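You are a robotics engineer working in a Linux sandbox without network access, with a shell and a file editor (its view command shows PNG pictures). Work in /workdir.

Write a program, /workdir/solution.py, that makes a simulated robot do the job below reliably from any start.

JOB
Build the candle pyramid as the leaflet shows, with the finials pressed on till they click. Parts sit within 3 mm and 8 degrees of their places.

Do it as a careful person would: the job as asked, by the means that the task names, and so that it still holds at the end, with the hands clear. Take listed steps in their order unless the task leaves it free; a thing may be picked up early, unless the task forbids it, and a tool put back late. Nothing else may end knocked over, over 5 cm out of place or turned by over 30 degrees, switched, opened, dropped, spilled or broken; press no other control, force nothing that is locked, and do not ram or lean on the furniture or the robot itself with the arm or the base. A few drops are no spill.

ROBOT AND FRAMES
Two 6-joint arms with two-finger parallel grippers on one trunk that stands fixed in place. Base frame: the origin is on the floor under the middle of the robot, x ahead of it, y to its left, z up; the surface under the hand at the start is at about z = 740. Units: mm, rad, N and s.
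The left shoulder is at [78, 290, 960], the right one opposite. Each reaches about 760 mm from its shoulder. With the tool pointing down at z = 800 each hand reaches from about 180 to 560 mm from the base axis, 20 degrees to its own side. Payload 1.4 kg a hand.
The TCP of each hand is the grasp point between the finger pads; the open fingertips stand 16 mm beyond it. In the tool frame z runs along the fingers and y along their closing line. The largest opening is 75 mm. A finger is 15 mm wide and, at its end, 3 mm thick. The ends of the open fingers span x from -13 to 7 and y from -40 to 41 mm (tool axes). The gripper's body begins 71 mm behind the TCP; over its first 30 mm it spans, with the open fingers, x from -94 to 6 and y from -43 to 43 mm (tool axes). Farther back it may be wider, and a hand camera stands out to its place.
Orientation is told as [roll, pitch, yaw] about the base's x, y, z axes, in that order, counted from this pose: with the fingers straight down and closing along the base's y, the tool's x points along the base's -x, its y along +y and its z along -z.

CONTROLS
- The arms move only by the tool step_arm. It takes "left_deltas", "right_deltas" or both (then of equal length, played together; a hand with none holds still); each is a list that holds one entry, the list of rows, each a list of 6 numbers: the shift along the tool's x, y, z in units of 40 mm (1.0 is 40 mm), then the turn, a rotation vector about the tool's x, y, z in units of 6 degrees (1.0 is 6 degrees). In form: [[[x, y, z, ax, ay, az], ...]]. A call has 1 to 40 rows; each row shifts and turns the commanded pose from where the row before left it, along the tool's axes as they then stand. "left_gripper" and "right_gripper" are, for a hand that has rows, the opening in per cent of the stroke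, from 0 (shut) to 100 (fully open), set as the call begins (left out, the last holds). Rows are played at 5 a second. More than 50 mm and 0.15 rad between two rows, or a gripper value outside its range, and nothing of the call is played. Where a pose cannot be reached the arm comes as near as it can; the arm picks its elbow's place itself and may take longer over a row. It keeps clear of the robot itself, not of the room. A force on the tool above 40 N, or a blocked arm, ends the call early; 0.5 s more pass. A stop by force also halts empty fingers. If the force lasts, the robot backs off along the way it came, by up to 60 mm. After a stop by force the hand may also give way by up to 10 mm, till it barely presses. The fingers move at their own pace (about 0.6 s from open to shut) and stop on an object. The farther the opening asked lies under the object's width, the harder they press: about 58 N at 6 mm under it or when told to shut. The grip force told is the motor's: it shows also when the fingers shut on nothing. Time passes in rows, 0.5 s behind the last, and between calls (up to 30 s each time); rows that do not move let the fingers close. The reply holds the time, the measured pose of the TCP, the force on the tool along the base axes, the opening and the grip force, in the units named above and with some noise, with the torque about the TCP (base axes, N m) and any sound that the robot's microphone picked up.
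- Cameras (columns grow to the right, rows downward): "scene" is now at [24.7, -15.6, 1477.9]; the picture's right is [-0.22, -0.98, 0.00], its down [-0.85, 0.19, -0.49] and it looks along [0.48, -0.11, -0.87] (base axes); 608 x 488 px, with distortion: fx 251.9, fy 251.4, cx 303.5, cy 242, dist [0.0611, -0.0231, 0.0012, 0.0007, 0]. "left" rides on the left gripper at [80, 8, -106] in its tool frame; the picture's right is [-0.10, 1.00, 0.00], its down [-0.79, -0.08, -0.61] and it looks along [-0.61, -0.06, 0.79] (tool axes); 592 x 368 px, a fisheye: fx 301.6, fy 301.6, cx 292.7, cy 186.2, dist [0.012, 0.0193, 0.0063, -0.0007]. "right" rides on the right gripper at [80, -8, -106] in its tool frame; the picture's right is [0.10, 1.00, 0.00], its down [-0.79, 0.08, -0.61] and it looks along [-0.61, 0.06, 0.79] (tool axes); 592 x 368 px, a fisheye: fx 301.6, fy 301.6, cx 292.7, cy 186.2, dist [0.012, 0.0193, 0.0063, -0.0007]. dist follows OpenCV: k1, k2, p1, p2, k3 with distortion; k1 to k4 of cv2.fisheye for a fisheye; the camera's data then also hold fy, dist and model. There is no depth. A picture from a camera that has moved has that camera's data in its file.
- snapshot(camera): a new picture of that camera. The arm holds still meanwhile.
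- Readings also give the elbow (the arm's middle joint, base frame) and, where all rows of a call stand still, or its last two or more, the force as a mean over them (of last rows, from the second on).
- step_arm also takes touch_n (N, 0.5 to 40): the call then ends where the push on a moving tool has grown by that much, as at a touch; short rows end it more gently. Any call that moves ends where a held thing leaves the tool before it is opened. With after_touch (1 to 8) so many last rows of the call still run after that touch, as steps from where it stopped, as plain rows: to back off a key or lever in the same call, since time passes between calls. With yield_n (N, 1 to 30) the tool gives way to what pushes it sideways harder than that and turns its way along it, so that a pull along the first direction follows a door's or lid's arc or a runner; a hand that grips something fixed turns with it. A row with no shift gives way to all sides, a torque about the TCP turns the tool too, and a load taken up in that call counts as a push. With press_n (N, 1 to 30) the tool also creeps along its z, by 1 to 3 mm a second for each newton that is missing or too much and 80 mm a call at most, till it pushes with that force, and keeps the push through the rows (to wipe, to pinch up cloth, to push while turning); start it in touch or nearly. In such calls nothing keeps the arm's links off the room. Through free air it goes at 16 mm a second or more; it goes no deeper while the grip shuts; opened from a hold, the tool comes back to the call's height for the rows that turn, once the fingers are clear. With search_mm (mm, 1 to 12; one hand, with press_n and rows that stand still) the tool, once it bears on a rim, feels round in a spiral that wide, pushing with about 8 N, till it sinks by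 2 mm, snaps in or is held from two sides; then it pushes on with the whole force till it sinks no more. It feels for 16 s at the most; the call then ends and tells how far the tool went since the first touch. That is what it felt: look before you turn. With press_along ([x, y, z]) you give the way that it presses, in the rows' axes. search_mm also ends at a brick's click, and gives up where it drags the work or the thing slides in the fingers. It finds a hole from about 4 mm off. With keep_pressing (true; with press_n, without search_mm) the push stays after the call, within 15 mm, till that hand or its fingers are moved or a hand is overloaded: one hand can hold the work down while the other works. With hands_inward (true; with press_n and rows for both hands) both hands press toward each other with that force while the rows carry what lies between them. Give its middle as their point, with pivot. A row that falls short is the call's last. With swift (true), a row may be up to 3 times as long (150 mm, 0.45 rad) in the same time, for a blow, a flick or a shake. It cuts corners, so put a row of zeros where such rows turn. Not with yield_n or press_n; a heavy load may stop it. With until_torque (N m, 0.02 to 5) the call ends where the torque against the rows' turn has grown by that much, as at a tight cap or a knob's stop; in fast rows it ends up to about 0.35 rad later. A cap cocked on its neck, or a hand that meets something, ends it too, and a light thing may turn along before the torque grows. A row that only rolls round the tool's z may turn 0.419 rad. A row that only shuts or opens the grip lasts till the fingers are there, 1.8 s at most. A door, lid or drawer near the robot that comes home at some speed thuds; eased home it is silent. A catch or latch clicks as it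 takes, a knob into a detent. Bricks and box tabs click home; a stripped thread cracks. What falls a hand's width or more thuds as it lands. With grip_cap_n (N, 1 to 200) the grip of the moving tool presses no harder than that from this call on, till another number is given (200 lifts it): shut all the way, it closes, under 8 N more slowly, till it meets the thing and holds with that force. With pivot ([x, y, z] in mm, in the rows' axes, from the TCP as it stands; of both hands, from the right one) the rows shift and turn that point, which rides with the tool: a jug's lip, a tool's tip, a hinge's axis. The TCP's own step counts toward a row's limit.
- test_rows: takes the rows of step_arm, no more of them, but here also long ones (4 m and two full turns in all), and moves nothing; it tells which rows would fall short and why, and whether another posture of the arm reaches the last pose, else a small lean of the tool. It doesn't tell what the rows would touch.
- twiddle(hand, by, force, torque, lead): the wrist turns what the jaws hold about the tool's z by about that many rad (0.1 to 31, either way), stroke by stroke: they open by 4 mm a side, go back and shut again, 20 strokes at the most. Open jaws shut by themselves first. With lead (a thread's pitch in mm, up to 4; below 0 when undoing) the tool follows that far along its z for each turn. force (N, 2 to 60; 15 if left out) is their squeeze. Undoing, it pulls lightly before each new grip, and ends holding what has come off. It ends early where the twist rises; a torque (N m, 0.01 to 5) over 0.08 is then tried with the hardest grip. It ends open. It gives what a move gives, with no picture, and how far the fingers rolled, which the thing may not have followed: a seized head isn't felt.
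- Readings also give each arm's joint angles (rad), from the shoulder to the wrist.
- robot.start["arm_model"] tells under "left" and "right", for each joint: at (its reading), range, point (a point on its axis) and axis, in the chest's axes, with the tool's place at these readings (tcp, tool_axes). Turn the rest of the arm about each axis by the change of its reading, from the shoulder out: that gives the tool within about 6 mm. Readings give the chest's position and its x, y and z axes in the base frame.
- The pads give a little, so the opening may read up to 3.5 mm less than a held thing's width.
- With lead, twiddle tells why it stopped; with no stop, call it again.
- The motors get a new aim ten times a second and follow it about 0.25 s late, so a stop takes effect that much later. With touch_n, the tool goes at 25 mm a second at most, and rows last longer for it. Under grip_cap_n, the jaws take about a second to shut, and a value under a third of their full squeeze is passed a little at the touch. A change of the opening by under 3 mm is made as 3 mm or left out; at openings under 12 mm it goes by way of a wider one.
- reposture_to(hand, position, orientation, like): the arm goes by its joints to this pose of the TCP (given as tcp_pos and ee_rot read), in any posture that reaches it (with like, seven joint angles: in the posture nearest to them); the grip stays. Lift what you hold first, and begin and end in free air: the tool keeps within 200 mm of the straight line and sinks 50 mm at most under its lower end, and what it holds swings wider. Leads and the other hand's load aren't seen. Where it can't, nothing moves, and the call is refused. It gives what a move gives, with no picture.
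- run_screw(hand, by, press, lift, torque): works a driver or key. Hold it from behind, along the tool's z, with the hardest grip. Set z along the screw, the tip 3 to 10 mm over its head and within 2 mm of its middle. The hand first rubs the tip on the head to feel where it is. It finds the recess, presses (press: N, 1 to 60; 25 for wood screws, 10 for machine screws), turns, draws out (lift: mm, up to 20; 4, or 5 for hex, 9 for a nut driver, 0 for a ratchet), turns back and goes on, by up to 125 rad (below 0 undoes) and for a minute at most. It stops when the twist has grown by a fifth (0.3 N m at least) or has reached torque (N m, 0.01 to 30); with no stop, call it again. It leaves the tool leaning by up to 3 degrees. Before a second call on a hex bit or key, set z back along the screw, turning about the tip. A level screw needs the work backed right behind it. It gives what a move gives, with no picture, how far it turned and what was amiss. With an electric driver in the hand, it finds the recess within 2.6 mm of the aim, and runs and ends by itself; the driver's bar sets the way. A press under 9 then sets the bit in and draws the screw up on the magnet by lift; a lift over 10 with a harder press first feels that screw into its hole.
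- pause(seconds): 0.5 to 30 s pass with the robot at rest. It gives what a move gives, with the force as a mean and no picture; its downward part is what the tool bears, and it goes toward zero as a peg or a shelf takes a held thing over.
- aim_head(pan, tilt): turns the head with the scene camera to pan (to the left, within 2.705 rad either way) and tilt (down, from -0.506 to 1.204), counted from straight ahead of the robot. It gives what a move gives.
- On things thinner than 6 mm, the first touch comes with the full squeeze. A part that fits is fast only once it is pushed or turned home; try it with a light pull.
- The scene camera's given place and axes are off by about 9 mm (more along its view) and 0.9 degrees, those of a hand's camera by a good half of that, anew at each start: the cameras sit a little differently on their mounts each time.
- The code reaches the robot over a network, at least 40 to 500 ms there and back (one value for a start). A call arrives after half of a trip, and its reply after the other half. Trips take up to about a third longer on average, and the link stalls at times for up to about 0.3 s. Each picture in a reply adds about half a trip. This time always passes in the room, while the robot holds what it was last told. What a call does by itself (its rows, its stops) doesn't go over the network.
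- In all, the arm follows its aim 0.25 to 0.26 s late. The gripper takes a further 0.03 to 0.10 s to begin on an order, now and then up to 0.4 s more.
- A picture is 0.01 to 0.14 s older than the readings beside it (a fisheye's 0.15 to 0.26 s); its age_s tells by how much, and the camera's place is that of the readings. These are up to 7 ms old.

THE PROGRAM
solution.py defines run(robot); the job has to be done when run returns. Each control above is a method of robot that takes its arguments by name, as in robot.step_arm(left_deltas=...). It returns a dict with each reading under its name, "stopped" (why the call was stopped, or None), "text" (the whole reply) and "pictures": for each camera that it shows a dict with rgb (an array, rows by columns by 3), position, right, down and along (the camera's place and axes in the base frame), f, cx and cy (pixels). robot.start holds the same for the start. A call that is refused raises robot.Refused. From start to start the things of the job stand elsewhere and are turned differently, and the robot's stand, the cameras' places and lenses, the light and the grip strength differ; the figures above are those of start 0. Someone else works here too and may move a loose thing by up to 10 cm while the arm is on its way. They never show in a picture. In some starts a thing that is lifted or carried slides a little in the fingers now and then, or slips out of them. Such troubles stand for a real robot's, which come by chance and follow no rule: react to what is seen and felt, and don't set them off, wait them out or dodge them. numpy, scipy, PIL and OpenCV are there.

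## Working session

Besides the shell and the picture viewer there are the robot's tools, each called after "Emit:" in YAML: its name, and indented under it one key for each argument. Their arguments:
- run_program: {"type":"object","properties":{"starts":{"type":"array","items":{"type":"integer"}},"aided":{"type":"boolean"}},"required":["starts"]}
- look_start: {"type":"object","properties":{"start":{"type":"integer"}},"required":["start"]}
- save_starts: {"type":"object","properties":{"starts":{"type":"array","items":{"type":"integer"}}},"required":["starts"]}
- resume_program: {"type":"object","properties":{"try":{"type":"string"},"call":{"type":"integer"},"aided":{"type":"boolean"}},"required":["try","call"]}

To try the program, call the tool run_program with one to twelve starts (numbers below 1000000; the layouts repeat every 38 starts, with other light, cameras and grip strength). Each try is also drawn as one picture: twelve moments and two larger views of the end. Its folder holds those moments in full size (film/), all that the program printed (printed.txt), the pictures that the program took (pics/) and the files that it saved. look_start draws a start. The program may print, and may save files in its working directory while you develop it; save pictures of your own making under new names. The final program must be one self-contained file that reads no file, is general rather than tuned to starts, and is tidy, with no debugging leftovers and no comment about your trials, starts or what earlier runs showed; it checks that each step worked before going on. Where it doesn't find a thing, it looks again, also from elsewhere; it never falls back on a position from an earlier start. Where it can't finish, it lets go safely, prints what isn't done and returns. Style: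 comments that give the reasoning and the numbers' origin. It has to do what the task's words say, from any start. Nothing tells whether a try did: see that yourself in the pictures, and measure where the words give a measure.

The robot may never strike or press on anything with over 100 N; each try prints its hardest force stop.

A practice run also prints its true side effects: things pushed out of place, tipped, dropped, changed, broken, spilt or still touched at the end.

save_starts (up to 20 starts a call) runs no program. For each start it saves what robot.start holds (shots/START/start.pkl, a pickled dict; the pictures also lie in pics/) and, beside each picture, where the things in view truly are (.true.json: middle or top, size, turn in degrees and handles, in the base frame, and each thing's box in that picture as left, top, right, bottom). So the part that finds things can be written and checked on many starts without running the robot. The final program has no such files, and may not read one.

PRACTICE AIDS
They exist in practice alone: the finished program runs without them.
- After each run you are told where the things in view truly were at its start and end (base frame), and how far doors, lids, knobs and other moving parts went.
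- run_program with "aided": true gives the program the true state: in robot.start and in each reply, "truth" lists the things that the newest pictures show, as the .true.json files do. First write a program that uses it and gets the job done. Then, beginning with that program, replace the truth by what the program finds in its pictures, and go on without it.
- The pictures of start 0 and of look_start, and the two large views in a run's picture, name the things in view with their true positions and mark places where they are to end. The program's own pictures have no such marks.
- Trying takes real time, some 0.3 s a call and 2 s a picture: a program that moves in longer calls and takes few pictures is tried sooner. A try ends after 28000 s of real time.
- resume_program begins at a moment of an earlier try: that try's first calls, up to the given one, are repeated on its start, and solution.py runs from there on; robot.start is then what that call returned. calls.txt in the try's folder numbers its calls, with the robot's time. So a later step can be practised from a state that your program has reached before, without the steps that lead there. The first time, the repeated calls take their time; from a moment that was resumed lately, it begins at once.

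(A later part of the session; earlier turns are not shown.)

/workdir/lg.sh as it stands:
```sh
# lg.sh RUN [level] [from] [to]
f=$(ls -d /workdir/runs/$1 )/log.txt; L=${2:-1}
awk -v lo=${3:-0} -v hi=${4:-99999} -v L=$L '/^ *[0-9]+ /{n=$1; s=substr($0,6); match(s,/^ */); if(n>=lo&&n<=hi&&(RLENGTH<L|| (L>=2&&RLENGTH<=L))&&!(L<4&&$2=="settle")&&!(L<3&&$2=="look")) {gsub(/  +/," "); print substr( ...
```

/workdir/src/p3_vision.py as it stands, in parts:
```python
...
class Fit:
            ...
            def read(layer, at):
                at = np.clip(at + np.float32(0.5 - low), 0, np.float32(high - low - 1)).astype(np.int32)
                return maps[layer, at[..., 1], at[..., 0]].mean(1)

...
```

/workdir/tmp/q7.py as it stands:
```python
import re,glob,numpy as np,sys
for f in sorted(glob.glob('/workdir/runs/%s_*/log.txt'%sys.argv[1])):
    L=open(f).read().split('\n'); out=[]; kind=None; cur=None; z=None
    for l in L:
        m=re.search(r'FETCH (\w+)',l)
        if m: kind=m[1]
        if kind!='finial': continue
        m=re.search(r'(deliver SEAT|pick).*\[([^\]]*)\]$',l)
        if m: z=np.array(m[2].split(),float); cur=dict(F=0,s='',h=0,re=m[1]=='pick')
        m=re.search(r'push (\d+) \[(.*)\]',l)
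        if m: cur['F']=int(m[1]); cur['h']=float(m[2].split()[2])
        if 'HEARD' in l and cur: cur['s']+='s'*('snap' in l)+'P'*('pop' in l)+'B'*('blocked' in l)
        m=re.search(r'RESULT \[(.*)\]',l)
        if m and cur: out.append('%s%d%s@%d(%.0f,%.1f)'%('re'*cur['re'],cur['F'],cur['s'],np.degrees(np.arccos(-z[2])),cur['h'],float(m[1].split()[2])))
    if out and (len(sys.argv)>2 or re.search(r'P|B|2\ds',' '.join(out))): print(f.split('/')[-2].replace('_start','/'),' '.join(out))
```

Emit:
run_program:
  starts: [124,116,118,119,123,126,127,129,130,132,134,140]
  aided: true

```text
start 124: the program ran to its end; ended at 2292 s after 1118 calls; force stops 0; side effects: none; picture: runs/046_start124/film.png
truly, at the start (base frame, mm): pyramid base middle [445.0, 10.0, 755.0], turned -90.0 degrees; maple turntable middle [366.0, -201.0, 753.0], turned -82.0 degrees; cherry crown middle [518.0, -202.0, 752.0], turned -105.0 degrees; fan shaft middle [258.0, -134.0, 825.0], turned -90.0 degrees; vane wheel middle [480.0, 217.0, 763.0], turned -175.0 degrees; maple pillar middle [312.0, 277.0, 822.0], turned -90.0 degrees; turned tree middle [203.0, 185.0, 767.0], turned -162.0 degrees; red candle middle [258.0, 277.0, 780.0], turned -90.0 degrees; maple pillar middle [312.0, 229.0, 822.0], turned -90.0 degrees; turned tree middle [201.0, -294.0, 767.0], turned 13.0 degrees; red candle middle [258.0, 229.0, 780.0], turned -90.0 degrees; maple pillar middle [312.0, 181.0, 822.0], turned -90.0 degrees; turned tree middle [320.0, 10.0, 767.0], turned -176.0 degrees; red candle middle [258.0, 181.0, 780.0], turned -90.0 degrees; maple pillar middle [312.0, 133.0, 822.0], turned -90.0 degrees; turned tree middle [299.0, -118.0, 767.0], turned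 -137.0 degrees
truly, at the end (base frame, mm): pyramid base middle [441.0, 10.0, 755.0], turned -88.0 degrees; maple turntable middle [440.0, 10.0, 776.0], turned -91.0 degrees; cherry crown middle [440.0, 10.0, 883.0], turned -88.0 degrees; fan shaft middle [440.0, 11.0, 851.0], turned -66.0 degrees; vane wheel middle [439.0, 11.0, 941.0], turned 163.0 degrees; maple pillar middle [398.0, 50.0, 818.0], turned -95.0 degrees; turned tree middle [410.0, 11.0, 791.0], turned 97.0 degrees; red candle middle [361.0, 7.0, 796.0], turned -149.0 degrees; maple pillar middle [401.0, -32.0, 818.0], turned -125.0 degrees; red candle middle [438.0, 90.0, 796.0], turned -48.0 degrees; red candle middle [444.0, -70.0, 796.0], turned -118.0 degrees; maple pillar middle [483.0, -29.0, 819.0], turned -116.0 degrees; walnut finial middle [401.0, -32.0, 895.0], turned -165.0 degrees; walnut finial middle [398.0, 50.0, 895.0], turned 151.0 degrees; walnut finial middle [480.0, 53.0, 895.0], turned -175.0 degrees; turned pot middle [260.0, 545.0, 759.0], turned -90.0 degrees

start 116: the program ran to its end; ended at 2416 s after 1232 calls; force stops 0; side effects: none; picture: runs/046_start116/film.png
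truly, at the start (base frame, mm): pyramid base middle [595.0, -90.0, 755.0], turned -90.0 degrees; maple turntable middle [473.0, -341.0, 753.0], turned -117.0 degrees; cherry crown middle [654.0, -278.0, 752.0], turned -93.0 degrees; fan shaft middle [445.0, -229.0, 825.0], turned -82.0 degrees; vane wheel middle [635.0, 122.0, 763.0], turned 92.0 degrees; maple pillar middle [502.0, 200.0, 822.0], turned -112.0 degrees; turned tree middle [480.0, -52.0, 749.0], turned -170.0 degrees; red candle middle [452.0, 221.0, 780.0], turned -112.0 degrees; maple pillar middle [484.0, 156.0, 822.0], turned -112.0 degrees; turned tree middle [364.0, -341.0, 767.0], turned 33.0 degrees; red candle middle [434.0, 176.0, 780.0], turned -112.0 degrees; maple pillar middle [466.0, 111.0, 822.0], turned -112.0 degrees; turned tree middle [363.0, -107.0, 767.0], turned -19.0 degrees; red candle middle [416.0, 132.0, 780.0], turned -112.0 degrees; maple pillar middle [448.0, 67.0, 822.0], turned -112.0 degrees; turned tree middle [593.0, -385.0, 767.0], turned 94.0 degrees
truly, at the end (base frame, mm): pyramid base middle [551.0, -38.0, 755.0], turned -54.0 degrees; maple turntable middle [551.0, -38.0, 776.0], turned -56.0 degrees; cherry crown middle [551.0, -38.0, 883.0], turned -54.0 degrees; fan shaft middle [550.0, -38.0, 851.0], turned -65.0 degrees; vane wheel middle [551.0, -38.0, 941.0], turned 36.0 degrees; maple pillar middle [560.0, 19.0, 819.0], turned -100.0 degrees; turned tree middle [525.0, -55.0, 791.0], turned 169.0 degrees; maple pillar middle [493.0, -29.0, 818.0], turned -131.0 degrees; turned tree middle [534.0, -13.0, 791.0], turned 57.0 degrees; red candle middle [504.0, 26.0, 796.0], turned -126.0 degrees; maple pillar middle [542.0, -96.0, 818.0], turned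 -138.0 degrees; turned tree middle [567.0, -63.0, 791.0], turned -63.0 degrees; red candle middle [487.0, -85.0, 796.0], turned -147.0 degrees; maple pillar middle [608.0, -47.0, 819.0], turned -137.0 degrees; red candle middle [599.0, -103.0, 796.0], turned -95.0 degrees; walnut finial middle [493.0, -29.0, 895.0], turned -36.0 degrees

start 118: the program ran to its end; ended at 2311 s after 1045 calls; force stops 0; side effects: none; picture: runs/046_start118/film.png
truly, at the start (base frame, mm): pyramid base middle [502.0, 44.0, 755.0], turned -92.0 degrees; maple turntable middle [405.0, -182.0, 753.0], turned -105.0 degrees; cherry crown middle [577.0, -184.0, 752.0], turned 14.0 degrees; fan shaft middle [308.0, -84.0, 825.0], turned -90.0 degrees; vane wheel middle [528.0, 275.0, 763.0], turned -81.0 degrees; maple pillar middle [368.0, 342.0, 822.0], turned -85.0 degrees; turned tree middle [255.0, 300.0, 767.0], turned 79.0 degrees; red candle middle [315.0, 337.0, 780.0], turned -85.0 degrees; maple pillar middle [373.0, 294.0, 822.0], turned -85.0 degrees; turned tree middle [270.0, -24.0, 767.0], turned -155.0 degrees; red candle middle [319.0, 289.0, 780.0], turned -85.0 degrees; maple pillar middle [377.0, 246.0, 822.0], turned -85.0 degrees; turned tree middle [257.0, -152.0, 767.0], turned -87.0 degrees; red candle middle [323.0, 242.0, 780.0], turned -85.0 degrees; maple pillar middle [381.0, 198.0, 822.0], turned -85.0 degrees; turned tree middle [260.0, 121.0, 767.0], turned 130.0 degrees
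truly, at the end (base frame, mm): pyramid base middle [467.0, 25.0, 755.0], turned -78.0 degrees; maple turntable middle [466.0, 25.0, 776.0], turned -80.0 degrees; cherry crown middle [466.0, 25.0, 883.0], turned 12.0 degrees; fan shaft middle [466.0, 25.0, 851.0], turned -67.0 degrees; vane wheel middle [465.0, 25.0, 941.0], turned -118.0 degrees; red candle middle [451.0, 103.0, 796.0], turned 176.0 degrees; turned tree middle [437.0, 20.0, 791.0], turned 6.0 degrees; red candle middle [389.0, 8.0, 796.0], turned -43.0 degrees; maple pillar middle [435.0, -24.0, 818.0], turned -123.0 degrees; red candle middle [483.0, -54.0, 796.0], turned -83.0 degrees; maple pillar middle [418.0, 56.0, 819.0], turned -98.0 degrees; walnut finial middle [418.0, 56.0, 895.0], turned -146.0 degrees; walnut finial middle [435.0, -24.0, 895.0], turned 154.0 degrees; walnut finial middle [498.0, 73.0, 895.0], turned -176.0 degrees; felt dauber middle [310.0, 428.0, 767.0], turned -90.0 degrees; turned lid middle [308.0, 505.0, 756.0], turned -90.0 degrees

start 119: the program ran to its end; ended at 2605 s after 1266 calls; force stops 0; side effects: none; picture: runs/046_start119/film.png
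truly, at the start (base frame, mm): pyramid base middle [445.0, 110.0, 755.0], turned -90.0 degrees; maple turntable middle [335.0, -128.0, 753.0], turned -88.0 degrees; cherry crown middle [502.0, -107.0, 752.0], turned 89.0 degrees; fan shaft middle [258.0, -34.0, 825.0], turned -90.0 degrees; vane wheel middle [486.0, 333.0, 763.0], turned -98.0 degrees; maple pillar middle [336.0, 423.0, 822.0], turned -85.0 degrees; turned tree middle [320.0, 173.0, 767.0], turned -13.0 degrees; red candle middle [283.0, 419.0, 780.0], turned -85.0 degrees; maple pillar middle [341.0, 376.0, 822.0], turned -85.0 degrees; turned tree middle [216.0, 63.0, 767.0], turned 6.0 degrees; red candle middle [287.0, 371.0, 780.0], turned -85.0 degrees; maple pillar middle [345.0, 328.0, 822.0], turned -85.0 degrees; turned tree middle [206.0, 293.0, 767.0], turned -73.0 degrees; red candle middle [291.0, 323.0, 780.0], turned -85.0 degrees; maple pillar middle [349.0, 280.0, 822.0], turned -85.0 degrees; turned tree middle [219.0, 129.0, 767.0], turned 66.0 degrees
truly, at the end (base frame, mm): pyramid base middle [443.0, 110.0, 755.0], turned -90.0 degrees; maple turntable middle [443.0, 110.0, 776.0], turned 1.0 degrees; cherry crown middle [443.0, 110.0, 882.0], turned 180.0 degrees; vane wheel middle [443.0, 110.0, 941.0], turned -130.0 degrees; red candle middle [444.0, 190.0, 796.0], turned -124.0 degrees; maple pillar middle [402.0, 151.0, 818.0], turned -111.0 degrees; red candle middle [362.0, 111.0, 796.0], turned 177.0 degrees; maple pillar middle [402.0, 69.0, 818.0], turned -120.0 degrees; turned tree middle [413.0, 109.0, 791.0], turned -44.0 degrees; red candle middle [443.0, 30.0, 796.0], turned -100.0 degrees; walnut finial middle [402.0, 69.0, 895.0], turned -116.0 degrees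; walnut finial middle [402.0, 151.0, 895.0], turned -58.0 degrees; walnut finial middle [485.0, 150.0, 895.0], turned 122.0 degrees; felt dauber middle [260.0, 478.0, 767.0], turned -90.0 degrees; cherry jam plug middle [305.0, -500.0, 762.0], turned -90.0 degrees; turned lid middle [258.0, 555.0, 756.0], turned -90.0 degrees
Trouble: the pillar has been pushed aside.
Trouble: the rack has come along with the shaft.
Trouble: the right arm has no free way.

start 123: the program ran to its end; ended at 2254 s after 1128 calls; force stops 0; side effects: none; picture: runs/046_start123/film.png
truly, at the start (base frame, mm): pyramid base middle [584.0, 16.0, 755.0], turned 174.0 degrees; maple turntable middle [468.0, -233.0, 753.0], turned 4.0 degrees; cherry crown middle [619.0, -214.0, 752.0], turned 79.0 degrees; fan shaft middle [358.0, -134.0, 825.0], turned -90.0 degrees; vane wheel middle [589.0, 232.0, 763.0], turned -92.0 degrees; maple pillar middle [405.0, 303.0, 822.0], turned -96.0 degrees; turned tree middle [302.0, -144.0, 767.0], turned -50.0 degrees; red candle middle [351.0, 309.0, 780.0], turned -96.0 degrees; maple pillar middle [400.0, 256.0, 822.0], turned -96.0 degrees; turned tree middle [484.0, -123.0, 767.0], turned -157.0 degrees; red candle middle [346.0, 261.0, 780.0], turned -96.0 degrees; maple pillar middle [394.0, 208.0, 822.0], turned -96.0 degrees; turned tree middle [312.0, -80.0, 767.0], turned -144.0 degrees; red candle middle [341.0, 214.0, 780.0], turned -96.0 degrees; maple pillar middle [389.0, 160.0, 822.0], turned -96.0 degrees; turned tree middle [404.0, 34.0, 767.0], turned 157.0 degrees
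truly, at the end (base frame, mm): pyramid base middle [556.0, 13.0, 755.0], turned 142.0 degrees; maple turntable middle [556.0, 14.0, 776.0], turned 53.0 degrees; cherry crown middle [556.0, 14.0, 883.0], turned 142.0 degrees; vane wheel middle [556.0, 14.0, 941.0], turned -118.0 degrees; maple pillar middle [498.0, 7.0, 818.0], turned -130.0 degrees; turned tree middle [537.0, -10.0, 791.0], turned -64.0 degrees; red candle middle [606.0, 76.0, 796.0], turned -114.0 degrees; maple pillar middle [549.0, 71.0, 818.0], turned -117.0 degrees; red candle middle [494.0, 63.0, 796.0], turned -75.0 degrees; maple pillar middle [562.0, -44.0, 818.0], turned -136.0 degrees; turned tree middle [532.0, 32.0, 791.0], turned -131.0 degrees; red candle middle [506.0, -49.0, 796.0], turned -144.0 degrees; red candle middle [619.0, -36.0, 796.0], turned -74.0 degrees; walnut finial middle [613.0, 20.0, 895.0], turned 178.0 degrees; walnut finial middle [498.0, 7.0, 895.0], turned -170.0 degrees; walnut finial middle [549.0, 71.0, 895.0], turned -152.0 degrees

start 126: the program ran to its end; ended at 2466 s after 1175 calls; force stops 0; side effects: none; picture: runs/046_start126/film.png
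truly, at the start (base frame, mm): pyramid base middle [621.0, 14.0, 755.0], turned -92.0 degrees; maple turntable middle [441.0, -250.0, 753.0], turned -77.0 degrees; cherry crown middle [644.0, -181.0, 752.0], turned -94.0 degrees; fan shaft middle [386.0, -153.0, 825.0], turned -94.0 degrees; vane wheel middle [648.0, 227.0, 763.0], turned -87.0 degrees; maple pillar middle [470.0, 282.0, 822.0], turned -88.0 degrees; turned tree middle [398.0, 339.0, 767.0], turned -51.0 degrees; red candle middle [416.0, 280.0, 780.0], turned -88.0 degrees; maple pillar middle [472.0, 234.0, 822.0], turned -88.0 degrees; turned tree middle [461.0, -9.0, 767.0], turned 143.0 degrees; red candle middle [418.0, 232.0, 780.0], turned -88.0 degrees; maple pillar middle [474.0, 186.0, 822.0], turned -88.0 degrees; turned tree middle [354.0, -132.0, 767.0], turned 82.0 degrees; red candle middle [420.0, 184.0, 780.0], turned -88.0 degrees; maple pillar middle [476.0, 138.0, 822.0], turned -88.0 degrees; turned tree middle [464.0, -154.0, 767.0], turned 148.0 degrees
truly, at the end (base frame, mm): pyramid base middle [574.0, 15.0, 755.0], turned -59.0 degrees; maple turntable middle [573.0, 15.0, 776.0], turned -57.0 degrees; cherry crown middle [574.0, 15.0, 883.0], turned -59.0 degrees; fan shaft middle [573.0, 15.0, 851.0], turned -69.0 degrees; vane wheel middle [573.0, 15.0, 941.0], turned -108.0 degrees; maple pillar middle [587.0, 71.0, 818.0], turned -83.0 degrees; red candle middle [506.0, -27.0, 796.0], turned -83.0 degrees; red candle middle [533.0, 83.0, 796.0], turned -99.0 degrees; maple pillar middle [560.0, -42.0, 818.0], turned -102.0 degrees; turned tree middle [548.0, -1.0, 791.0], turned 115.0 degrees; red candle middle [615.0, -53.0, 796.0], turned -79.0 degrees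; maple pillar middle [517.0, 28.0, 819.0], turned -103.0 degrees; turned tree middle [557.0, 40.0, 791.0], turned -169.0 degrees; walnut finial middle [517.0, 28.0, 895.0], turned 152.0 degrees; walnut finial middle [630.0, 1.0, 895.0], turned 133.0 degrees; walnut finial middle [560.0, -42.0, 895.0], turned -81.0 degrees
Trouble: the finial is not where it was seen.

start 127: the program ran to its end; ended at 2700 s after 1363 calls; force stops 0; side effects: none; picture: runs/046_start127/film.png
truly, at the start (base frame, mm): pyramid base middle [598.0, 112.0, 755.0], turned -76.0 degrees; maple turntable middle [434.0, -141.0, 753.0], turned -98.0 degrees; cherry crown middle [580.0, -94.0, 752.0], turned -90.0 degrees; fan shaft middle [358.0, -34.0, 825.0], turned -90.0 degrees; vane wheel middle [584.0, 336.0, 763.0], turned 86.0 degrees; maple pillar middle [400.0, 417.0, 822.0], turned -92.0 degrees; turned tree middle [416.0, 17.0, 767.0], turned -10.0 degrees; red candle middle [346.0, 418.0, 780.0], turned -92.0 degrees; maple pillar middle [399.0, 369.0, 822.0], turned -92.0 degrees; turned tree middle [302.0, -25.0, 767.0], turned 106.0 degrees; red candle middle [345.0, 371.0, 780.0], turned -92.0 degrees; maple pillar middle [397.0, 321.0, 822.0], turned -92.0 degrees; turned tree middle [298.0, 81.0, 749.0], turned 52.0 degrees; red candle middle [343.0, 323.0, 780.0], turned -92.0 degrees; maple pillar middle [396.0, 273.0, 822.0], turned -92.0 degrees; turned tree middle [587.0, -194.0, 767.0], turned 126.0 degrees
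truly, at the end (base frame, mm): pyramid base middle [567.0, 102.0, 755.0], turned -61.0 degrees; maple turntable middle [566.0, 102.0, 776.0], turned -62.0 degrees; cherry crown middle [566.0, 102.0, 882.0], turned -62.0 degrees; fan shaft middle [566.0, 102.0, 851.0], turned -59.0 degrees; vane wheel middle [566.0, 103.0, 941.0], turned 59.0 degrees; maple pillar middle [583.0, 158.0, 818.0], turned -143.0 degrees; red candle middle [529.0, 172.0, 796.0], turned -153.0 degrees; turned tree middle [580.0, 76.0, 791.0], turned 126.0 degrees; red candle middle [498.0, 64.0, 796.0], turned -130.0 degrees; maple pillar middle [550.0, 47.0, 818.0], turned -131.0 degrees; turned tree middle [540.0, 88.0, 791.0], turned 97.0 degrees; red candle middle [605.0, 32.0, 796.0], turned -101.0 degrees; maple pillar middle [511.0, 119.0, 818.0], turned -122.0 degrees; turned tree middle [552.0, 129.0, 791.0], turned -28.0 degrees; walnut finial middle [583.0, 158.0, 895.0], turned -163.0 degrees; walnut finial middle [550.0, 47.0, 895.0], turned -160.0 degrees
Trouble: the right arm stopped: stopped in row 2 (right hand): the held thing left the tool; the commanded pose is now the measured one.
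Trouble: the tree has left the fingers.

start 129: the program ran to its end; ended at 2490 s after 1124 calls; force stops 0; side effects: none; picture: runs/046_start129/film.png
truly, at the start (base frame, mm): pyramid base middle [553.0, 57.0, 755.0], turned -86.0 degrees; maple turntable middle [409.0, -180.0, 753.0], turned -156.0 degrees; cherry crown middle [586.0, -135.0, 752.0], turned -89.0 degrees; fan shaft middle [328.0, -83.0, 825.0], turned -90.0 degrees; vane wheel middle [560.0, 265.0, 763.0], turned -86.0 degrees; maple pillar middle [362.0, 327.0, 822.0], turned -90.0 degrees; turned tree middle [259.0, 28.0, 767.0], turned 131.0 degrees; red candle middle [308.0, 327.0, 780.0], turned -90.0 degrees; maple pillar middle [362.0, 279.0, 822.0], turned -90.0 degrees; turned tree middle [267.0, 102.0, 767.0], turned 103.0 degrees; red candle middle [308.0, 279.0, 780.0], turned -90.0 degrees; maple pillar middle [362.0, 231.0, 822.0], turned -90.0 degrees; turned tree middle [418.0, 284.0, 767.0], turned 178.0 degrees; red candle middle [308.0, 231.0, 780.0], turned -90.0 degrees; maple pillar middle [362.0, 183.0, 822.0], turned -90.0 degrees; turned tree middle [429.0, 63.0, 749.0], turned 118.0 degrees
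truly, at the end (base frame, mm): pyramid base middle [546.0, 49.0, 755.0], turned -61.0 degrees; maple turntable middle [546.0, 49.0, 776.0], turned -150.0 degrees; cherry crown middle [545.0, 49.0, 883.0], turned -62.0 degrees; fan shaft middle [545.0, 49.0, 851.0], turned -61.0 degrees; vane wheel middle [545.0, 49.0, 941.0], turned -101.0 degrees; maple pillar middle [490.0, 65.0, 819.0], turned -121.0 degrees; red candle middle [476.0, 11.0, 796.0], turned -103.0 degrees; maple pillar middle [562.0, 104.0, 818.0], turned -99.0 degrees; red candle middle [508.0, 119.0, 796.0], turned -52.0 degrees; maple pillar middle [529.0, -7.0, 818.0], turned -110.0 degrees; turned tree middle [519.0, 34.0, 791.0], turned 148.0 degrees; red candle middle [584.0, -21.0, 796.0], turned -80.0 degrees; walnut finial middle [562.0, 104.0, 895.0], turned 169.0 degrees; walnut finial middle [489.0, 65.0, 895.0], turned 159.0 degrees; walnut finial middle [529.0, -7.0, 895.0], turned -150.0 degrees; felt dauber middle [310.0, 428.0, 767.0], turned -90.0 degrees

start 130: the program ran to its end; ended at 2425 s after 1137 calls; force stops 0; side effects: none; picture: runs/046_start130/film.png
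truly, at the start (base frame, mm): pyramid base middle [531.0, -95.0, 755.0], turned -98.0 degrees; maple turntable middle [385.0, -335.0, 753.0], turned -90.0 degrees; cherry crown middle [542.0, -322.0, 752.0], turned 128.0 degrees; fan shaft middle [317.0, -244.0, 825.0], turned -88.0 degrees; vane wheel middle [526.0, 135.0, 763.0], turned -89.0 degrees; maple pillar middle [365.0, 177.0, 822.0], turned -100.0 degrees; turned tree middle [288.0, -2.0, 755.0], turned -111.0 degrees; red candle middle [312.0, 187.0, 780.0], turned -100.0 degrees; maple pillar middle [356.0, 130.0, 822.0], turned -100.0 degrees; turned tree middle [272.0, -339.0, 749.0], turned -156.0 degrees; red candle middle [303.0, 140.0, 780.0], turned -100.0 degrees; maple pillar middle [347.0, 83.0, 822.0], turned -100.0 degrees; turned tree middle [263.0, -169.0, 767.0], turned 91.0 degrees; red candle middle [294.0, 92.0, 780.0], turned -100.0 degrees; maple pillar middle [339.0, 35.0, 822.0], turned -100.0 degrees; turned tree middle [382.0, -242.0, 767.0], turned 139.0 degrees
truly, at the end (base frame, mm): pyramid base middle [508.0, -79.0, 755.0], turned -124.0 degrees; maple turntable middle [508.0, -80.0, 776.0], turned -32.0 degrees; cherry crown middle [508.0, -79.0, 883.0], turned 146.0 degrees; fan shaft middle [508.0, -79.0, 851.0], turned -96.0 degrees; vane wheel middle [509.0, -79.0, 941.0], turned -114.0 degrees; maple pillar middle [451.0, -91.0, 819.0], turned -105.0 degrees; turned tree middle [492.0, -105.0, 791.0], turned -95.0 degrees; red candle middle [464.0, -146.0, 796.0], turned -63.0 degrees; maple pillar middle [497.0, -23.0, 818.0], turned -115.0 degrees; turned tree middle [482.0, -64.0, 791.0], turned -149.0 degrees; red candle middle [575.0, -123.0, 796.0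], turned -104.0 degrees; maple pillar middle [519.0, -136.0, 818.0], turned -157.0 degrees; turned tree middle [534.0, -95.0, 791.0], turned 169.0 degrees; red candle middle [442.0, -34.0, 796.0], turned -155.0 degrees; maple pillar middle [565.0, -68.0, 819.0], turned -124.0 degrees; turned tree middle [523.0, -54.0, 791.0], turned 89.0 degrees
Trouble: the tree does not go in.
Trouble: the tree has slid in the fingers.

start 132: the program ran to its end; ended at 2339 s after 1204 calls; force stops 0; side effects: none; picture: runs/046_start132/film.png
truly, at the start (base frame, mm): pyramid base middle [436.0, -54.0, 755.0], turned -90.0 degrees; maple turntable middle [351.0, -222.0, 753.0], turned 86.0 degrees; cherry crown middle [485.0, -240.0, 752.0], turned -90.0 degrees; fan shaft middle [258.0, -184.0, 825.0], turned -90.0 degrees; vane wheel middle [500.0, 186.0, 763.0], turned -90.0 degrees; maple pillar middle [328.0, 230.0, 822.0], turned -93.0 degrees; turned tree middle [573.0, 58.0, 767.0], turned -89.0 degrees; red candle middle [274.0, 234.0, 780.0], turned -93.0 degrees; maple pillar middle [325.0, 183.0, 822.0], turned -93.0 degrees; turned tree middle [220.0, -216.0, 767.0], turned -99.0 degrees; red candle middle [271.0, 186.0, 780.0], turned -93.0 degrees; maple pillar middle [323.0, 135.0, 822.0], turned -93.0 degrees; turned tree middle [270.0, -221.0, 767.0], turned 77.0 degrees; red candle middle [269.0, 138.0, 780.0], turned -93.0 degrees; maple pillar middle [320.0, 87.0, 822.0], turned -93.0 degrees; turned tree middle [378.0, -329.0, 767.0], turned -3.0 degrees
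truly, at the end (base frame, mm): pyramid base middle [425.0, 13.0, 755.0], turned -89.0 degrees; maple turntable middle [425.0, 13.0, 776.0], turned 179.0 degrees; cherry crown middle [425.0, 13.0, 883.0], turned -89.0 degrees; fan shaft middle [424.0, 13.0, 851.0], turned -56.0 degrees; vane wheel middle [424.0, 13.0, 941.0], turned -109.0 degrees; red candle middle [345.0, 12.0, 796.0], turned -132.0 degrees; maple pillar middle [384.0, -29.0, 818.0], turned -114.0 degrees; turned tree middle [395.0, 13.0, 791.0], turned -180.0 degrees; red candle middle [427.0, -67.0, 796.0], turned -109.0 degrees; maple pillar middle [383.0, 53.0, 819.0], turned -114.0 degrees; red candle middle [424.0, 93.0, 796.0], turned -64.0 degrees; walnut finial middle [384.0, -29.0, 895.0], turned -125.0 degrees; walnut finial middle [382.0, 53.0, 895.0], turned -126.0 degrees; walnut finial middle [465.0, 54.0, 895.0], turned -163.0 degrees; turned pot middle [260.0, 495.0, 759.0], turned -90.0 degrees; rubber washer middle [295.0, -482.0, 744.0], turned -90.0 degrees
Trouble: the base is not where it was seen.
Trouble: the right arm does not get to where it is sent.
Trouble: the finial is not where it was seen.

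start 134: the program ran to its end; ended at 2502 s after 1289 calls; force stops 0; side effects: none; picture: runs/046_start134/film.png
truly, at the start (base frame, mm): pyramid base middle [484.0, -53.0, 755.0], turned 8.0 degrees; maple turntable middle [344.0, -276.0, 753.0], turned -87.0 degrees; cherry crown middle [512.0, -279.0, 752.0], turned -116.0 degrees; fan shaft middle [258.0, -184.0, 825.0], turned -90.0 degrees; vane wheel middle [481.0, 173.0, 763.0], turned -98.0 degrees; maple pillar middle [318.0, 215.0, 822.0], turned -90.0 degrees; turned tree middle [204.0, 47.0, 767.0], turned -109.0 degrees; red candle middle [264.0, 215.0, 780.0], turned -90.0 degrees; maple pillar middle [319.0, 167.0, 822.0], turned -90.0 degrees; turned tree middle [305.0, -52.0, 767.0], turned -24.0 degrees; red candle middle [265.0, 167.0, 780.0], turned -90.0 degrees; maple pillar middle [319.0, 119.0, 822.0], turned -90.0 degrees; turned tree middle [220.0, -57.0, 767.0], turned -142.0 degrees; red candle middle [265.0, 119.0, 780.0], turned -90.0 degrees; maple pillar middle [320.0, 71.0, 822.0], turned -90.0 degrees; turned tree middle [260.0, -255.0, 767.0], turned -177.0 degrees
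truly, at the end (base frame, mm): pyramid base middle [483.0, -53.0, 755.0], turned 28.0 degrees; maple turntable middle [483.0, -52.0, 776.0], turned -62.0 degrees; cherry crown middle [483.0, -52.0, 883.0], turned -62.0 degrees; fan shaft middle [482.0, -53.0, 851.0], turned -43.0 degrees; vane wheel middle [482.0, -53.0, 941.0], turned -117.0 degrees; maple pillar middle [427.0, -35.0, 818.0], turned -110.0 degrees; turned tree middle [456.0, -66.0, 791.0], turned 128.0 degrees; maple pillar middle [466.0, -108.0, 818.0], turned -129.0 degrees; turned tree middle [496.0, -79.0, 791.0], turned -97.0 degrees; red candle middle [521.0, -123.0, 796.0], turned -91.0 degrees; maple pillar middle [500.0, 3.0, 818.0], turned -117.0 degrees; turned tree middle [469.0, -26.0, 791.0], turned -51.0 degrees; red candle middle [446.0, 18.0, 796.0], turned 178.0 degrees; maple pillar middle [538.0, -69.0, 818.0], turned -128.0 degrees; red candle middle [413.0, -90.0, 796.0], turned -158.0 degrees; walnut finial middle [500.0, 3.0, 895.0], turned 178.0 degrees
Trouble: the tree is not where it was seen.
Trouble: the tree is not where it was seen.
Trouble: the candle is not between the fingers.
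Trouble: the finial is not where it was seen.
Trouble: the finial has slid in the fingers.

start 140: the program ran to its end; ended at 2801 s after 1207 calls; force stops 0; side effects: none; picture: runs/046_start140/film.png
truly, at the start (base frame, mm): pyramid base middle [568.0, 19.0, 755.0], turned -87.0 degrees; maple turntable middle [446.0, -240.0, 753.0], turned -84.0 degrees; cherry crown middle [602.0, -238.0, 752.0], turned -167.0 degrees; fan shaft middle [358.0, -134.0, 825.0], turned -90.0 degrees; vane wheel middle [560.0, 243.0, 763.0], turned 178.0 degrees; maple pillar middle [402.0, 280.0, 822.0], turned -87.0 degrees; turned tree middle [312.0, -203.0, 767.0], turned 91.0 degrees; red candle middle [348.0, 277.0, 780.0], turned -87.0 degrees; maple pillar middle [405.0, 232.0, 822.0], turned -87.0 degrees; turned tree middle [425.0, 62.0, 767.0], turned -100.0 degrees; red candle middle [351.0, 229.0, 780.0], turned -87.0 degrees; maple pillar middle [408.0, 184.0, 822.0], turned -87.0 degrees; turned tree middle [307.0, -113.0, 767.0], turned 22.0 degrees; red candle middle [354.0, 181.0, 780.0], turned -87.0 degrees; maple pillar middle [411.0, 136.0, 822.0], turned -87.0 degrees; turned tree middle [409.0, 3.0, 767.0], turned -41.0 degrees
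truly, at the end (base frame, mm): pyramid base middle [537.0, 6.0, 755.0], turned -50.0 degrees; maple turntable middle [537.0, 6.0, 776.0], turned -50.0 degrees; cherry crown middle [537.0, 6.0, 882.0], turned -140.0 degrees; fan shaft middle [537.0, 6.0, 851.0], turned -62.0 degrees; vane wheel middle [537.0, 6.0, 941.0], turned 150.0 degrees; maple pillar middle [542.0, 64.0, 818.0], turned -106.0 degrees; turned tree middle [518.0, 30.0, 791.0], turned 82.0 degrees; red candle middle [476.0, -45.0, 796.0], turned -136.0 degrees; maple pillar middle [532.0, -52.0, 818.0], turned -110.0 degrees; red candle middle [487.0, 67.0, 796.0], turned -76.0 degrees; maple pillar middle [479.0, 11.0, 818.0], turned -103.0 degrees; turned tree middle [514.0, -13.0, 791.0], turned 84.0 degrees; red candle middle [589.0, -55.0, 796.0], turned -76.0 degrees; walnut finial middle [595.0, 1.0, 895.0], turned -132.0 degrees; walnut finial middle [542.0, 64.0, 895.0], turned -130.0 degrees; walnut finial middle [479.0, 11.0, 895.0], turned -146.0 degrees
```

```bash
cd /workdir; for d in runs/046_*; do echo -n "$(basename $d) $(grep -c ' DONE' $d/log.txt) spin:"; grep SPIN $d/log.txt | awk '{printf "%.0f ",$3}'; echo; done; python tmp/q7.py 046 all; for s in 119 127 130 132 134; do echo == $s; grep -n "TROUBLE\|thud" runs/046_start$s/log.txt | cut -c1-120; done
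```

```text
046_start116 1 spin:3 3 2 
046_start118 1 spin:2 2 2 
046_start119 1 spin:-9 -1 -1 -1 
046_start123 1 spin:-1 -1 -1 
046_start124 1 spin:3 3 4 
046_start126 1 spin:-1 -1 -1 
046_start127 1 spin:3 0 1 0 
046_start129 1 spin:-1 -1 -1 
046_start130 1 spin:-4 -2 -2 -2 
046_start132 1 spin:4 2 2 2 
046_start134 1 spin:5 -0 0 -0 
046_start140 1 spin:4 -0 0 -0 
046/116 16s@76(-12,0.1) 16s@86(-10,0.0) 12s@67(-8,0.1) 16s@41(-6,0.1)
046/118 12s@76(-7,-0.0) 12s@67(-4,0.1) 8s@76(-4,-0.0) 12s@76(-5,0.1)
046/119 16s@66(-10,-0.0) 12s@85(-6,0.0) 16s@77(-12,0.1) 12s@76(-8,-0.0)
046/123 16s@66(-11,0.0) 12s@75(-8,-0.0) 16s@76(-12,-0.1) 8s@85(-5,0.1)
046/124 12s@73(-7,0.0) 12s@76(-5,-0.0) 12s@75(-8,0.0) 12s@74(-8,0.1)
046/126 12s@65(-10,0.0) 12s@85(-2,-0.0) 12s@65(-6,-0.0) 20@55(-5,1.9) re8s@54(-2,-0.0)
046/127 8s@76(-4,0.1) 8s@75(-4,0.0) 12s@85(-10,0.0) 8s@76(-5,-0.0)
046/129 12s@76(-9,-0.1) 12s@84(-6,-0.0) 12s@85(-8,0.0) 16s@74(-12,0.0)
046/130 16s@74(-9,0.1) 16s@75(-11,-0.0) 16s@73(-13,0.0) 16s@76(-13,0.0)
046/132 8s@76(-4,0.0) 8s@60(-3,0.1) 20@52(-6,1.8) re12s@24(-4,-0.1) 16s@77(-10,0.0)
046/134 8s@66(-5,-0.0) 12s@76(-6,0.0) 20s@66(-14,0.1) 16s@74(-12,-0.1)
046/140 8s@76(-4,0.0) 16s@67(-10,0.1) 12s@65(-5,0.0) 12s@76(-7,0.0)
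== 119
268: 435 TROUBLE the pillar has been pushed aside
714:1101 TROUBLE the rack has come along with the shaft
733:1154 TROUBLE the right arm has no free way
== 127
149: 247 TROUBLE the right arm stopped: stopped in row 2 (right hand): the held thing left the tool; the commanded pose 
151: 250 TROUBLE2 the tree has left the fingers
== 130
132: 195 TROUBLE the tree does not go in
199: 285 TROUBLE the tree has slid in the fingers
== 132
21:  47 TROUBLE the base is not where it was seen
612: 943 TROUBLE the right arm does not get to where it is sent
667:1006 TROUBLE the finial is not where it was seen
== 134
124: 193 TROUBLE the tree is not where it was seen
167: 283 TROUBLE the tree is not where it was seen
355: 602 TROUBLE the candle is not between the fingers
613: 981 TROUBLE the finial is not where it was seen
676:1109 TROUBLE the finial has slid in the fingers
```

View /workdir/runs/046_start119/film.png

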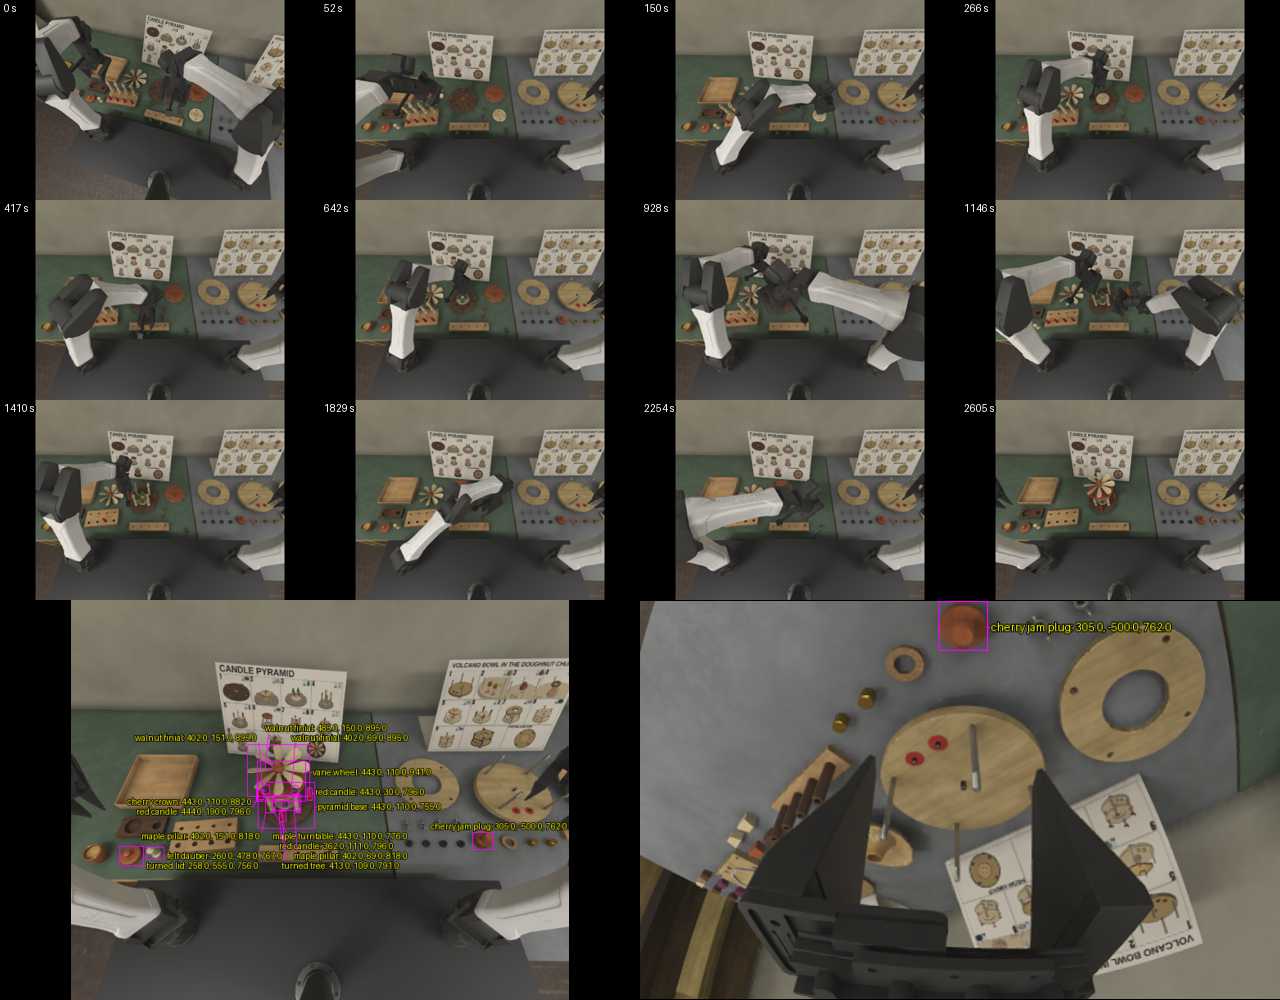

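```bash
cd /workdir && ls runs/046_start119 | grep -v "^look\|^state"; ls runs/046_start119/film | tail -5; bash lg.sh 046_start119 4 410 440 | cut -c1-130; echo; bash lg.sh 046_start119 3 1085 1160 | grep -v "pin\|find" | cut -c1-130
```

```text
calls.txt
film
film.png
log.txt
pics
printed.txt
rec.pkl
solution.py
07_1146s.png
08_1410s.png
09_1829s.png
10_2254s.png
11_2605s.png
 413 look 58 cr80 ba78 pi84 | lo98 va88 ba80 pi85 | lo60 va66 ba64 pi72 arm [ 1.1 0.2 -0.7]
 413 miss [-7.96 3.04] h 5.85 [ 1.25 3.69 -0. ]
 415 settle 2 [ 0.02 -0.37 0.11] [ 0.09 0.11 -0.12]
 417 look 59 cr79 ba79 pi83 | lo98 va88 ba81 pi85 arm [ 0.1 -0.1 -0. ]
 417 observer [ 108.86 -406.27 89.4 ] 0.25 258 69
 420 look 60 cr79 ba80 pi84 | lo55 cr49 ba67 pi59 | lo98 va88 ba81 pi85 arm [-0.1 -0. 0.1]
 420 miss [0.08 0. ] h 4.87 [-0.07 -0. -0. ]
 421 dipped [-0.99 0.11 -1.72]
 422 dipped [-1.44 -0.39 -2.23]
 424 look 61 cr78 ba78 pi84 | lo54 va66 ba66 pi60 arm [-0.4 0.9 -0.1]
 424 seen [-1.33 0.64 -1.5 ]
 425 push 3 [ 5.82 -3.31 9.93]
 426 push 6 [13.17 -4.63 8.65]
 427 push 9 [20.13 -6.64 7.4 ]
 430 settle 1 [-0.27 0.48 -1.17] [ 0.14 -0.12 0.16]
 432 look 62 cr78 ba77 pi86 | lo55 va68 ba67 pi68 arm [-0. -0.5 0.1]
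 432 observer [-232.92 -232.92 276.4 ] 0.22 258 109
 435 look 63 cr77 ba79 pi86 | va87 ba81 pi83 | lo55 va65 ba67 pi63 arm [ 0.4 0.3 -0.2]
 435 miss [-15.66 4.25] h 7.38 [2.69 7.46 0. ]
 435 TROUBLE the pillar has been pushed aside
 438 pin left [0. 0. 0. 0. 0. 0.] None
 439 deliver SEAT [482.96 158.25 817.7 ] 1.31 [ 0.1 -0.51 -0.86]

1088 look 164 fa69 arm [-0. -3. 1.7]
1091 look 165 fa76 arm [-0. 0.4 1.3]
1092 at grasp [-0.34 -0.22 -0.64]
1093 opening 14.40 16 [ 70.44 -1.04 128.61]
1094 observer [ -0. -329.4 276.4] 0.26 903 40
1097 look 166 ba69 fa73 | lo96 ba68 fa78 arm [-0.5 -0.3 -0. ]
1097 rack [0.97 0.97] [-0.01 0.35 -0. ] [-2.36 2.97 9.31]
1101 TROUBLE the rack has come along with the shaft
1138 gone fan shaft [257.42 -28.26 825.49] 0.14
1138 fallen tr67 tr77 tr81 tr87 pi88 pi81 pi86 pi81 ca96 ca96 ca95 ca96
1138 FETCH fan shaft for [440.61 117.13 770.41] cost 3.29
1138 pick [223.97 -90.73 745.38] tilt 87 right 1.80 [-0.34 0.31 -0.89]
1141 look 167 lo95 fa67 arm [ 1.8 -2. 0.3]
1144 look 168 fa59 arm [ 0.4 -0.8 -0.4]
1151 at grasp [-0.47 -0.45 1.34]
1152 opening 14.40 16 [118.94 -1.55 82.24]
1154 look 169 fa72 arm [0. 0. 0.]
1154 deliver SEAT [441.16 117.17 851.41] 0.85 [ 0.64 0.56 -0.54]
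1154 TROUBLE the right arm has no free way
1160 deliver SEAT [441.16 117.17 851.41] 0.85 [ 0.64 0.56 -0.54]
```

```bash
cd /workdir && bash lg.sh 046_start132 4 905 945 | grep -v "pin" | tail -32 | cut -c1-130; echo; bash lg.sh 046_start134 4 590 603 | cut -c1-130;  echo; bash lg.sh 046_start134 3 1080 1125 | grep -v "pin\|find" | cut -c1-130
```

```text
 906 look 136 ba69 cr69 pi83 fi85 | ba62 cr51 pi64 fi21 arm [ 0.6 -0. -0.5]
 906 observer [ 70.89 264.55 58.22] 0.34 797 33
 909 look 137 ba68 cr67 pi70 fi84 | lo70 ba58 cr48 pi60 fi30 | ba62 cr50 pi63 fi42 arm [-0.2 -0.2 0.7]
 909 miss [-3.48 -1.4 ] h 6.23 [-0.22 1.99 0. ]
 912 settle 3 [0.13 0.25 1.48] [ 0.18 0.18 -0.22]
 914 look 138 ba69 cr71 pi87 fi82 | lo69 ba60 cr51 pi62 fi27 arm [-0.3 -0.1 0.3]
 914 observer [-136.94 237.19 58.22] 0.36 796 97
 917 look 139 ba70 cr70 pi89 fi84 | ba61 cr50 pi68 fi72 | lo70 ba60 cr51 pi63 fi46 arm [-0.2 0.1 0.2]
 917 miss [ 0.06 -0.36] h 3.83 [ 0.44 -0.74 -0. ]
 918 dipped [-0.71 -1. -5.4 ]
 920 look 140 ba69 cr60 pi0 fi76 | ba63 cr47 pi72 fi45 arm [ 0.3 -0.2 -0.1]
 920 seen [-0.68 -0.73 -5.45]
 921 push 4 [-1.87 -2.75 -0.71]
 922 HEARD snap None
 922 push 8 [-2.22 -2.65 -3.46]
 928 look 141 ba76 cr70 pi94 fi94 | ba64 cr57 pi68 fi73 arm [-0.1 0.2 -0.5]
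 928 RESULT [-0.19 -0.07 0.05] 0.23
 928 fallen tr54 tr42 tr64 tr42 pi42 pi69 pi86 pi70 ca83 ca42 ca42 ca92
 929 CHECKPOINT finial t=1791 cpu=264 mem=359
 929 FETCH finial for [393.19 -25.12 880.08] cost 4.35
 929 pick [ 360. -120. 748.43] tilt 95 right 2.21 [ 0.24 -0.24 -0.94]
 933 settle 1 [ 1.34 -0.16 -0.52] [ 0.39 -0.07 -0. ]
 935 look 142 ba65 fi78 arm [0.7 0.9 0.4]
 937 settle 2 [-0.64 -0.95 0.02] [ 0.45 -0.3 -0.13]
 939 look 143 ba69 fi58 arm [-0.5 1.1 -0.1]
 941 HEARD pop None
 943 settle 3 [-5.19 -6.9 -4.4 ] [ 1.2 -1.21 0.24]
 943 TROUBLE the right arm does not get to where it is sent
 944 HEARD snap None
 945 FETCH finial for [392.07 -26.97 880.26] cost 8.97
 945 pick [ 362.12 -117.96 748.4 ] tilt 95 left 3.48 [ 0.46 -0.45 -0.77]

 592 look 78 cr75 ba81 pi77 | va54 lo77 ba69 pi65 arm [-0.1 -0.1 0.5]
 592 RESULT [-0.21 -0.2 0.03] 0.33
 592 spin -0.49 [ 0 -2 -3 -3]
 592 fallen tr80 tr70 tr80 tr58 pi90 pi84 pi83 pi77
 594 CHECKPOINT pillar t=1179 cpu=246 mem=414
 594 SPIN 0.37
 594 FETCH candle for [554.33 -13.2 760.17] cost 4.02
 594 pick [260.69 119.22 776.91] tilt 0 left 2.11 [-0.15 -0.85 -0.5 ]
 596 pin left [-0. 0.38 -0.62 1.02 -0. -0.01] None
 597 settle 0 [-0.14 0.35 -0.09] [0.45 0.78 0.43]
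 599 look 79 lo57 ca70 arm [ 5.1 -2.8 1. ]
 600 settle 1 [-0.14 -0.64 -0.55] [-0.01 -0.09 -0.26]
 602 look 80 wi85 ca14 arm [-0.5 -1.5 -0.8]
 602 TROUBLE the candle is not between the fingers

1083 look 149 va73 ba63 cr40 pi80 fi79 | ba62 cr39 pi75 fi73 arm [-0.8 0.5 0.3]
1083 RESULT [-0.1 0.1 0.05] 0.44
1083 fallen tr42 tr42 tr42 tr42 pi42 pi42 pi42 pi74 ca42 ca42 ca42 ca42
1084 CHECKPOINT finial t=2112 cpu=335 mem=414
1084 FETCH finial for [423.72 -37.75 880.05] cost 7.17
1084 pick [ 355.34 -360.9 748.49] tilt 95 right 2.73 [ 0.5 0.05 -0.87]
1090 look 150 ba72 fi71 arm [-0. 0.5 -1.2]
1094 look 151 ba66 fi58 arm [ 0.7 -0.9 -0.2]
1096 at grasp [ 0.95 -0.91 0.63]
1097 opening 16.60 18.00 [-9.88 0.91 18.38]
1099 look 152 ba70 fi76 arm [-0.1 0.2 0. ]
1099 deliver SEAT [422.3 -38.2 895.28] 3.95 [ 0.76 -0.48 -0.44]
1106 observer [110.04 190.6 46.78] 0.32 709 37
1109 look 153 va88 ba63 cr71 pi60 fi70 | lo69 ba51 cr40 pi43 fi75 arm [-1.4 -1.2 2.8]
1109 TROUBLE the finial has slid in the fingers
1112 deliver station [328. -8. 748.43] 0.85 [ 0.37 0.37 -0.85]
1116 look 154 lo98 wi92 fi73 arm [2.4 0.6 0.6]
1122 FETCH finial for [424.56 -36.86 880.07] cost 4.68
1122 pick [328. -8. 748.43] tilt 95 left 2.59 [ 0.24 0.24 -0.94]
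```

```bash
cd /workdir && grep -h "  rack \[" runs/0[34]*/log.txt | python -c "
import sys,re
for l in sys.stdin:
    v=[float(x) for x in re.findall(r'-?\d+\.?\d*',l)][1:]
    if v[1]>v[0]-0.1 and v[7]>4 or v[0]<0.6: print(v)
"; grep -h "  rack \[" runs/0[34]*/log.txt | wc -l; grep -c "come along" runs/0[34]*/log.txt | grep -v ":0"; python - <<'EOF'
import re,glob,numpy as np
ok=[];bad=[]
for f in sorted(glob.glob('/workdir/runs/04*/log.txt')):
    L=open(f).read().split('\n')
    for i,l in enumerate(L):
        if ' push 3 ' in l:
            num=lambda s:[float(x) for x in re.findall(r'-?\d+\.\d*',s)]
            seen=num(L[i-1]); j=i; P=[]
            while ' push ' in L[j] or 'HEARD' in L[j]:
                if 'push' in L[j]: P.append(num(L[j]))
                j+=1
            good=P[-1][2]+.75*len(P)<7
            (ok if good else bad).append((f[14:-8],l.split()[0],np.hypot(*seen[:2]).round(1),seen[2],[(round(float(np.hypot(*p[:2])),1),p[2]) for p in P]))
print(len(ok)); 
for o in ok:
    if len(o[4])>1: print('ok',*o)
for o in bad: print('bad',*o)
EOF
```

```text
[0.69, 0.62, -0.13, 0.27, -0.01, 0.16, -1.28, 28.67]
[0.97, 0.97, 0.01, 0.19, -0.0, -1.33, 0.74, 4.62]
[0.97, 0.94, 0.03, 0.22, -0.0, -0.72, -4.48, 14.56]
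[0.97, 0.97, -0.01, 0.35, -0.0, -2.36, 2.97, 9.31]
[0.96, 0.91, -0.3, -0.57, -0.03, -2.9, 4.07, 5.26]
[0.73, 0.69, -0.04, 0.05, 0.01, -0.96, -0.8, 16.17]
43
runs/046_start119/log.txt:1
133
ok 041_start24 574 1.2 -2.49 [(2.9, 8.6), (3.3, -1.59)]
ok 043_start48 1245 0.9 -1.93 [(7.6, 6.72), (8.2, -1.84)]
ok 044_start100 477 0.9 -1.68 [(3.2, 8.73), (8.2, -2.23)]
ok 046_start132 573 0.9 -2.55 [(6.3, 7.32), (8.4, -1.01)]
bad 041_start46 526 0.6 -1.81 [(5.7, 9.6), (6.6, 7.86), (7.1, 6.46)]
bad 043_start48 904 1.4 -2.05 [(2.2, 9.4), (2.2, 8.04), (2.5, 6.86)]
bad 043_start48 934 0.9 -1.32 [(2.3, 9.35), (1.8, 7.64), (2.2, 6.64)]
bad 044_start104 539 0.9 -1.89 [(7.1, 9.4), (7.2, 7.77), (8.6, 6.63)]
bad 044_start90 453 1.1 -1.96 [(3.9, 9.42), (4.8, 8.43), (6.3, 7.4)]
bad 044_start98 379 1.2 -1.5 [(4.0, 9.62), (6.1, 8.42), (6.3, 7.49)]
bad 046_start119 399 1.3 -1.96 [(3.1, 9.9), (6.6, 8.29), (12.9, 7.04)]
bad 046_start119 425 1.5 -1.5 [(6.7, 9.93), (14.0, 8.65), (21.2, 7.4)]
bad 046_start124 316 0.7 -2.7 [(6.9, 9.01), (9.1, 7.6), (9.7, 6.5)]
bad 046_start124 381 1.4 -1.57 [(5.2, 10.01), (5.7, 8.26), (6.4, 7.23)]
bad 046_start129 406 0.6 -1.95 [(2.8, 9.24), (2.3, 7.76), (1.9, 6.56)]
bad 046_start132 410 1.1 -2.4 [(3.7, 9.55), (5.0, 8.8), (4.7, 8.12)]
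bad 046_start140 448 0.7 -2.38 [(3.6, 9.5), (4.5, 8.44), (4.6, 7.21)]
```

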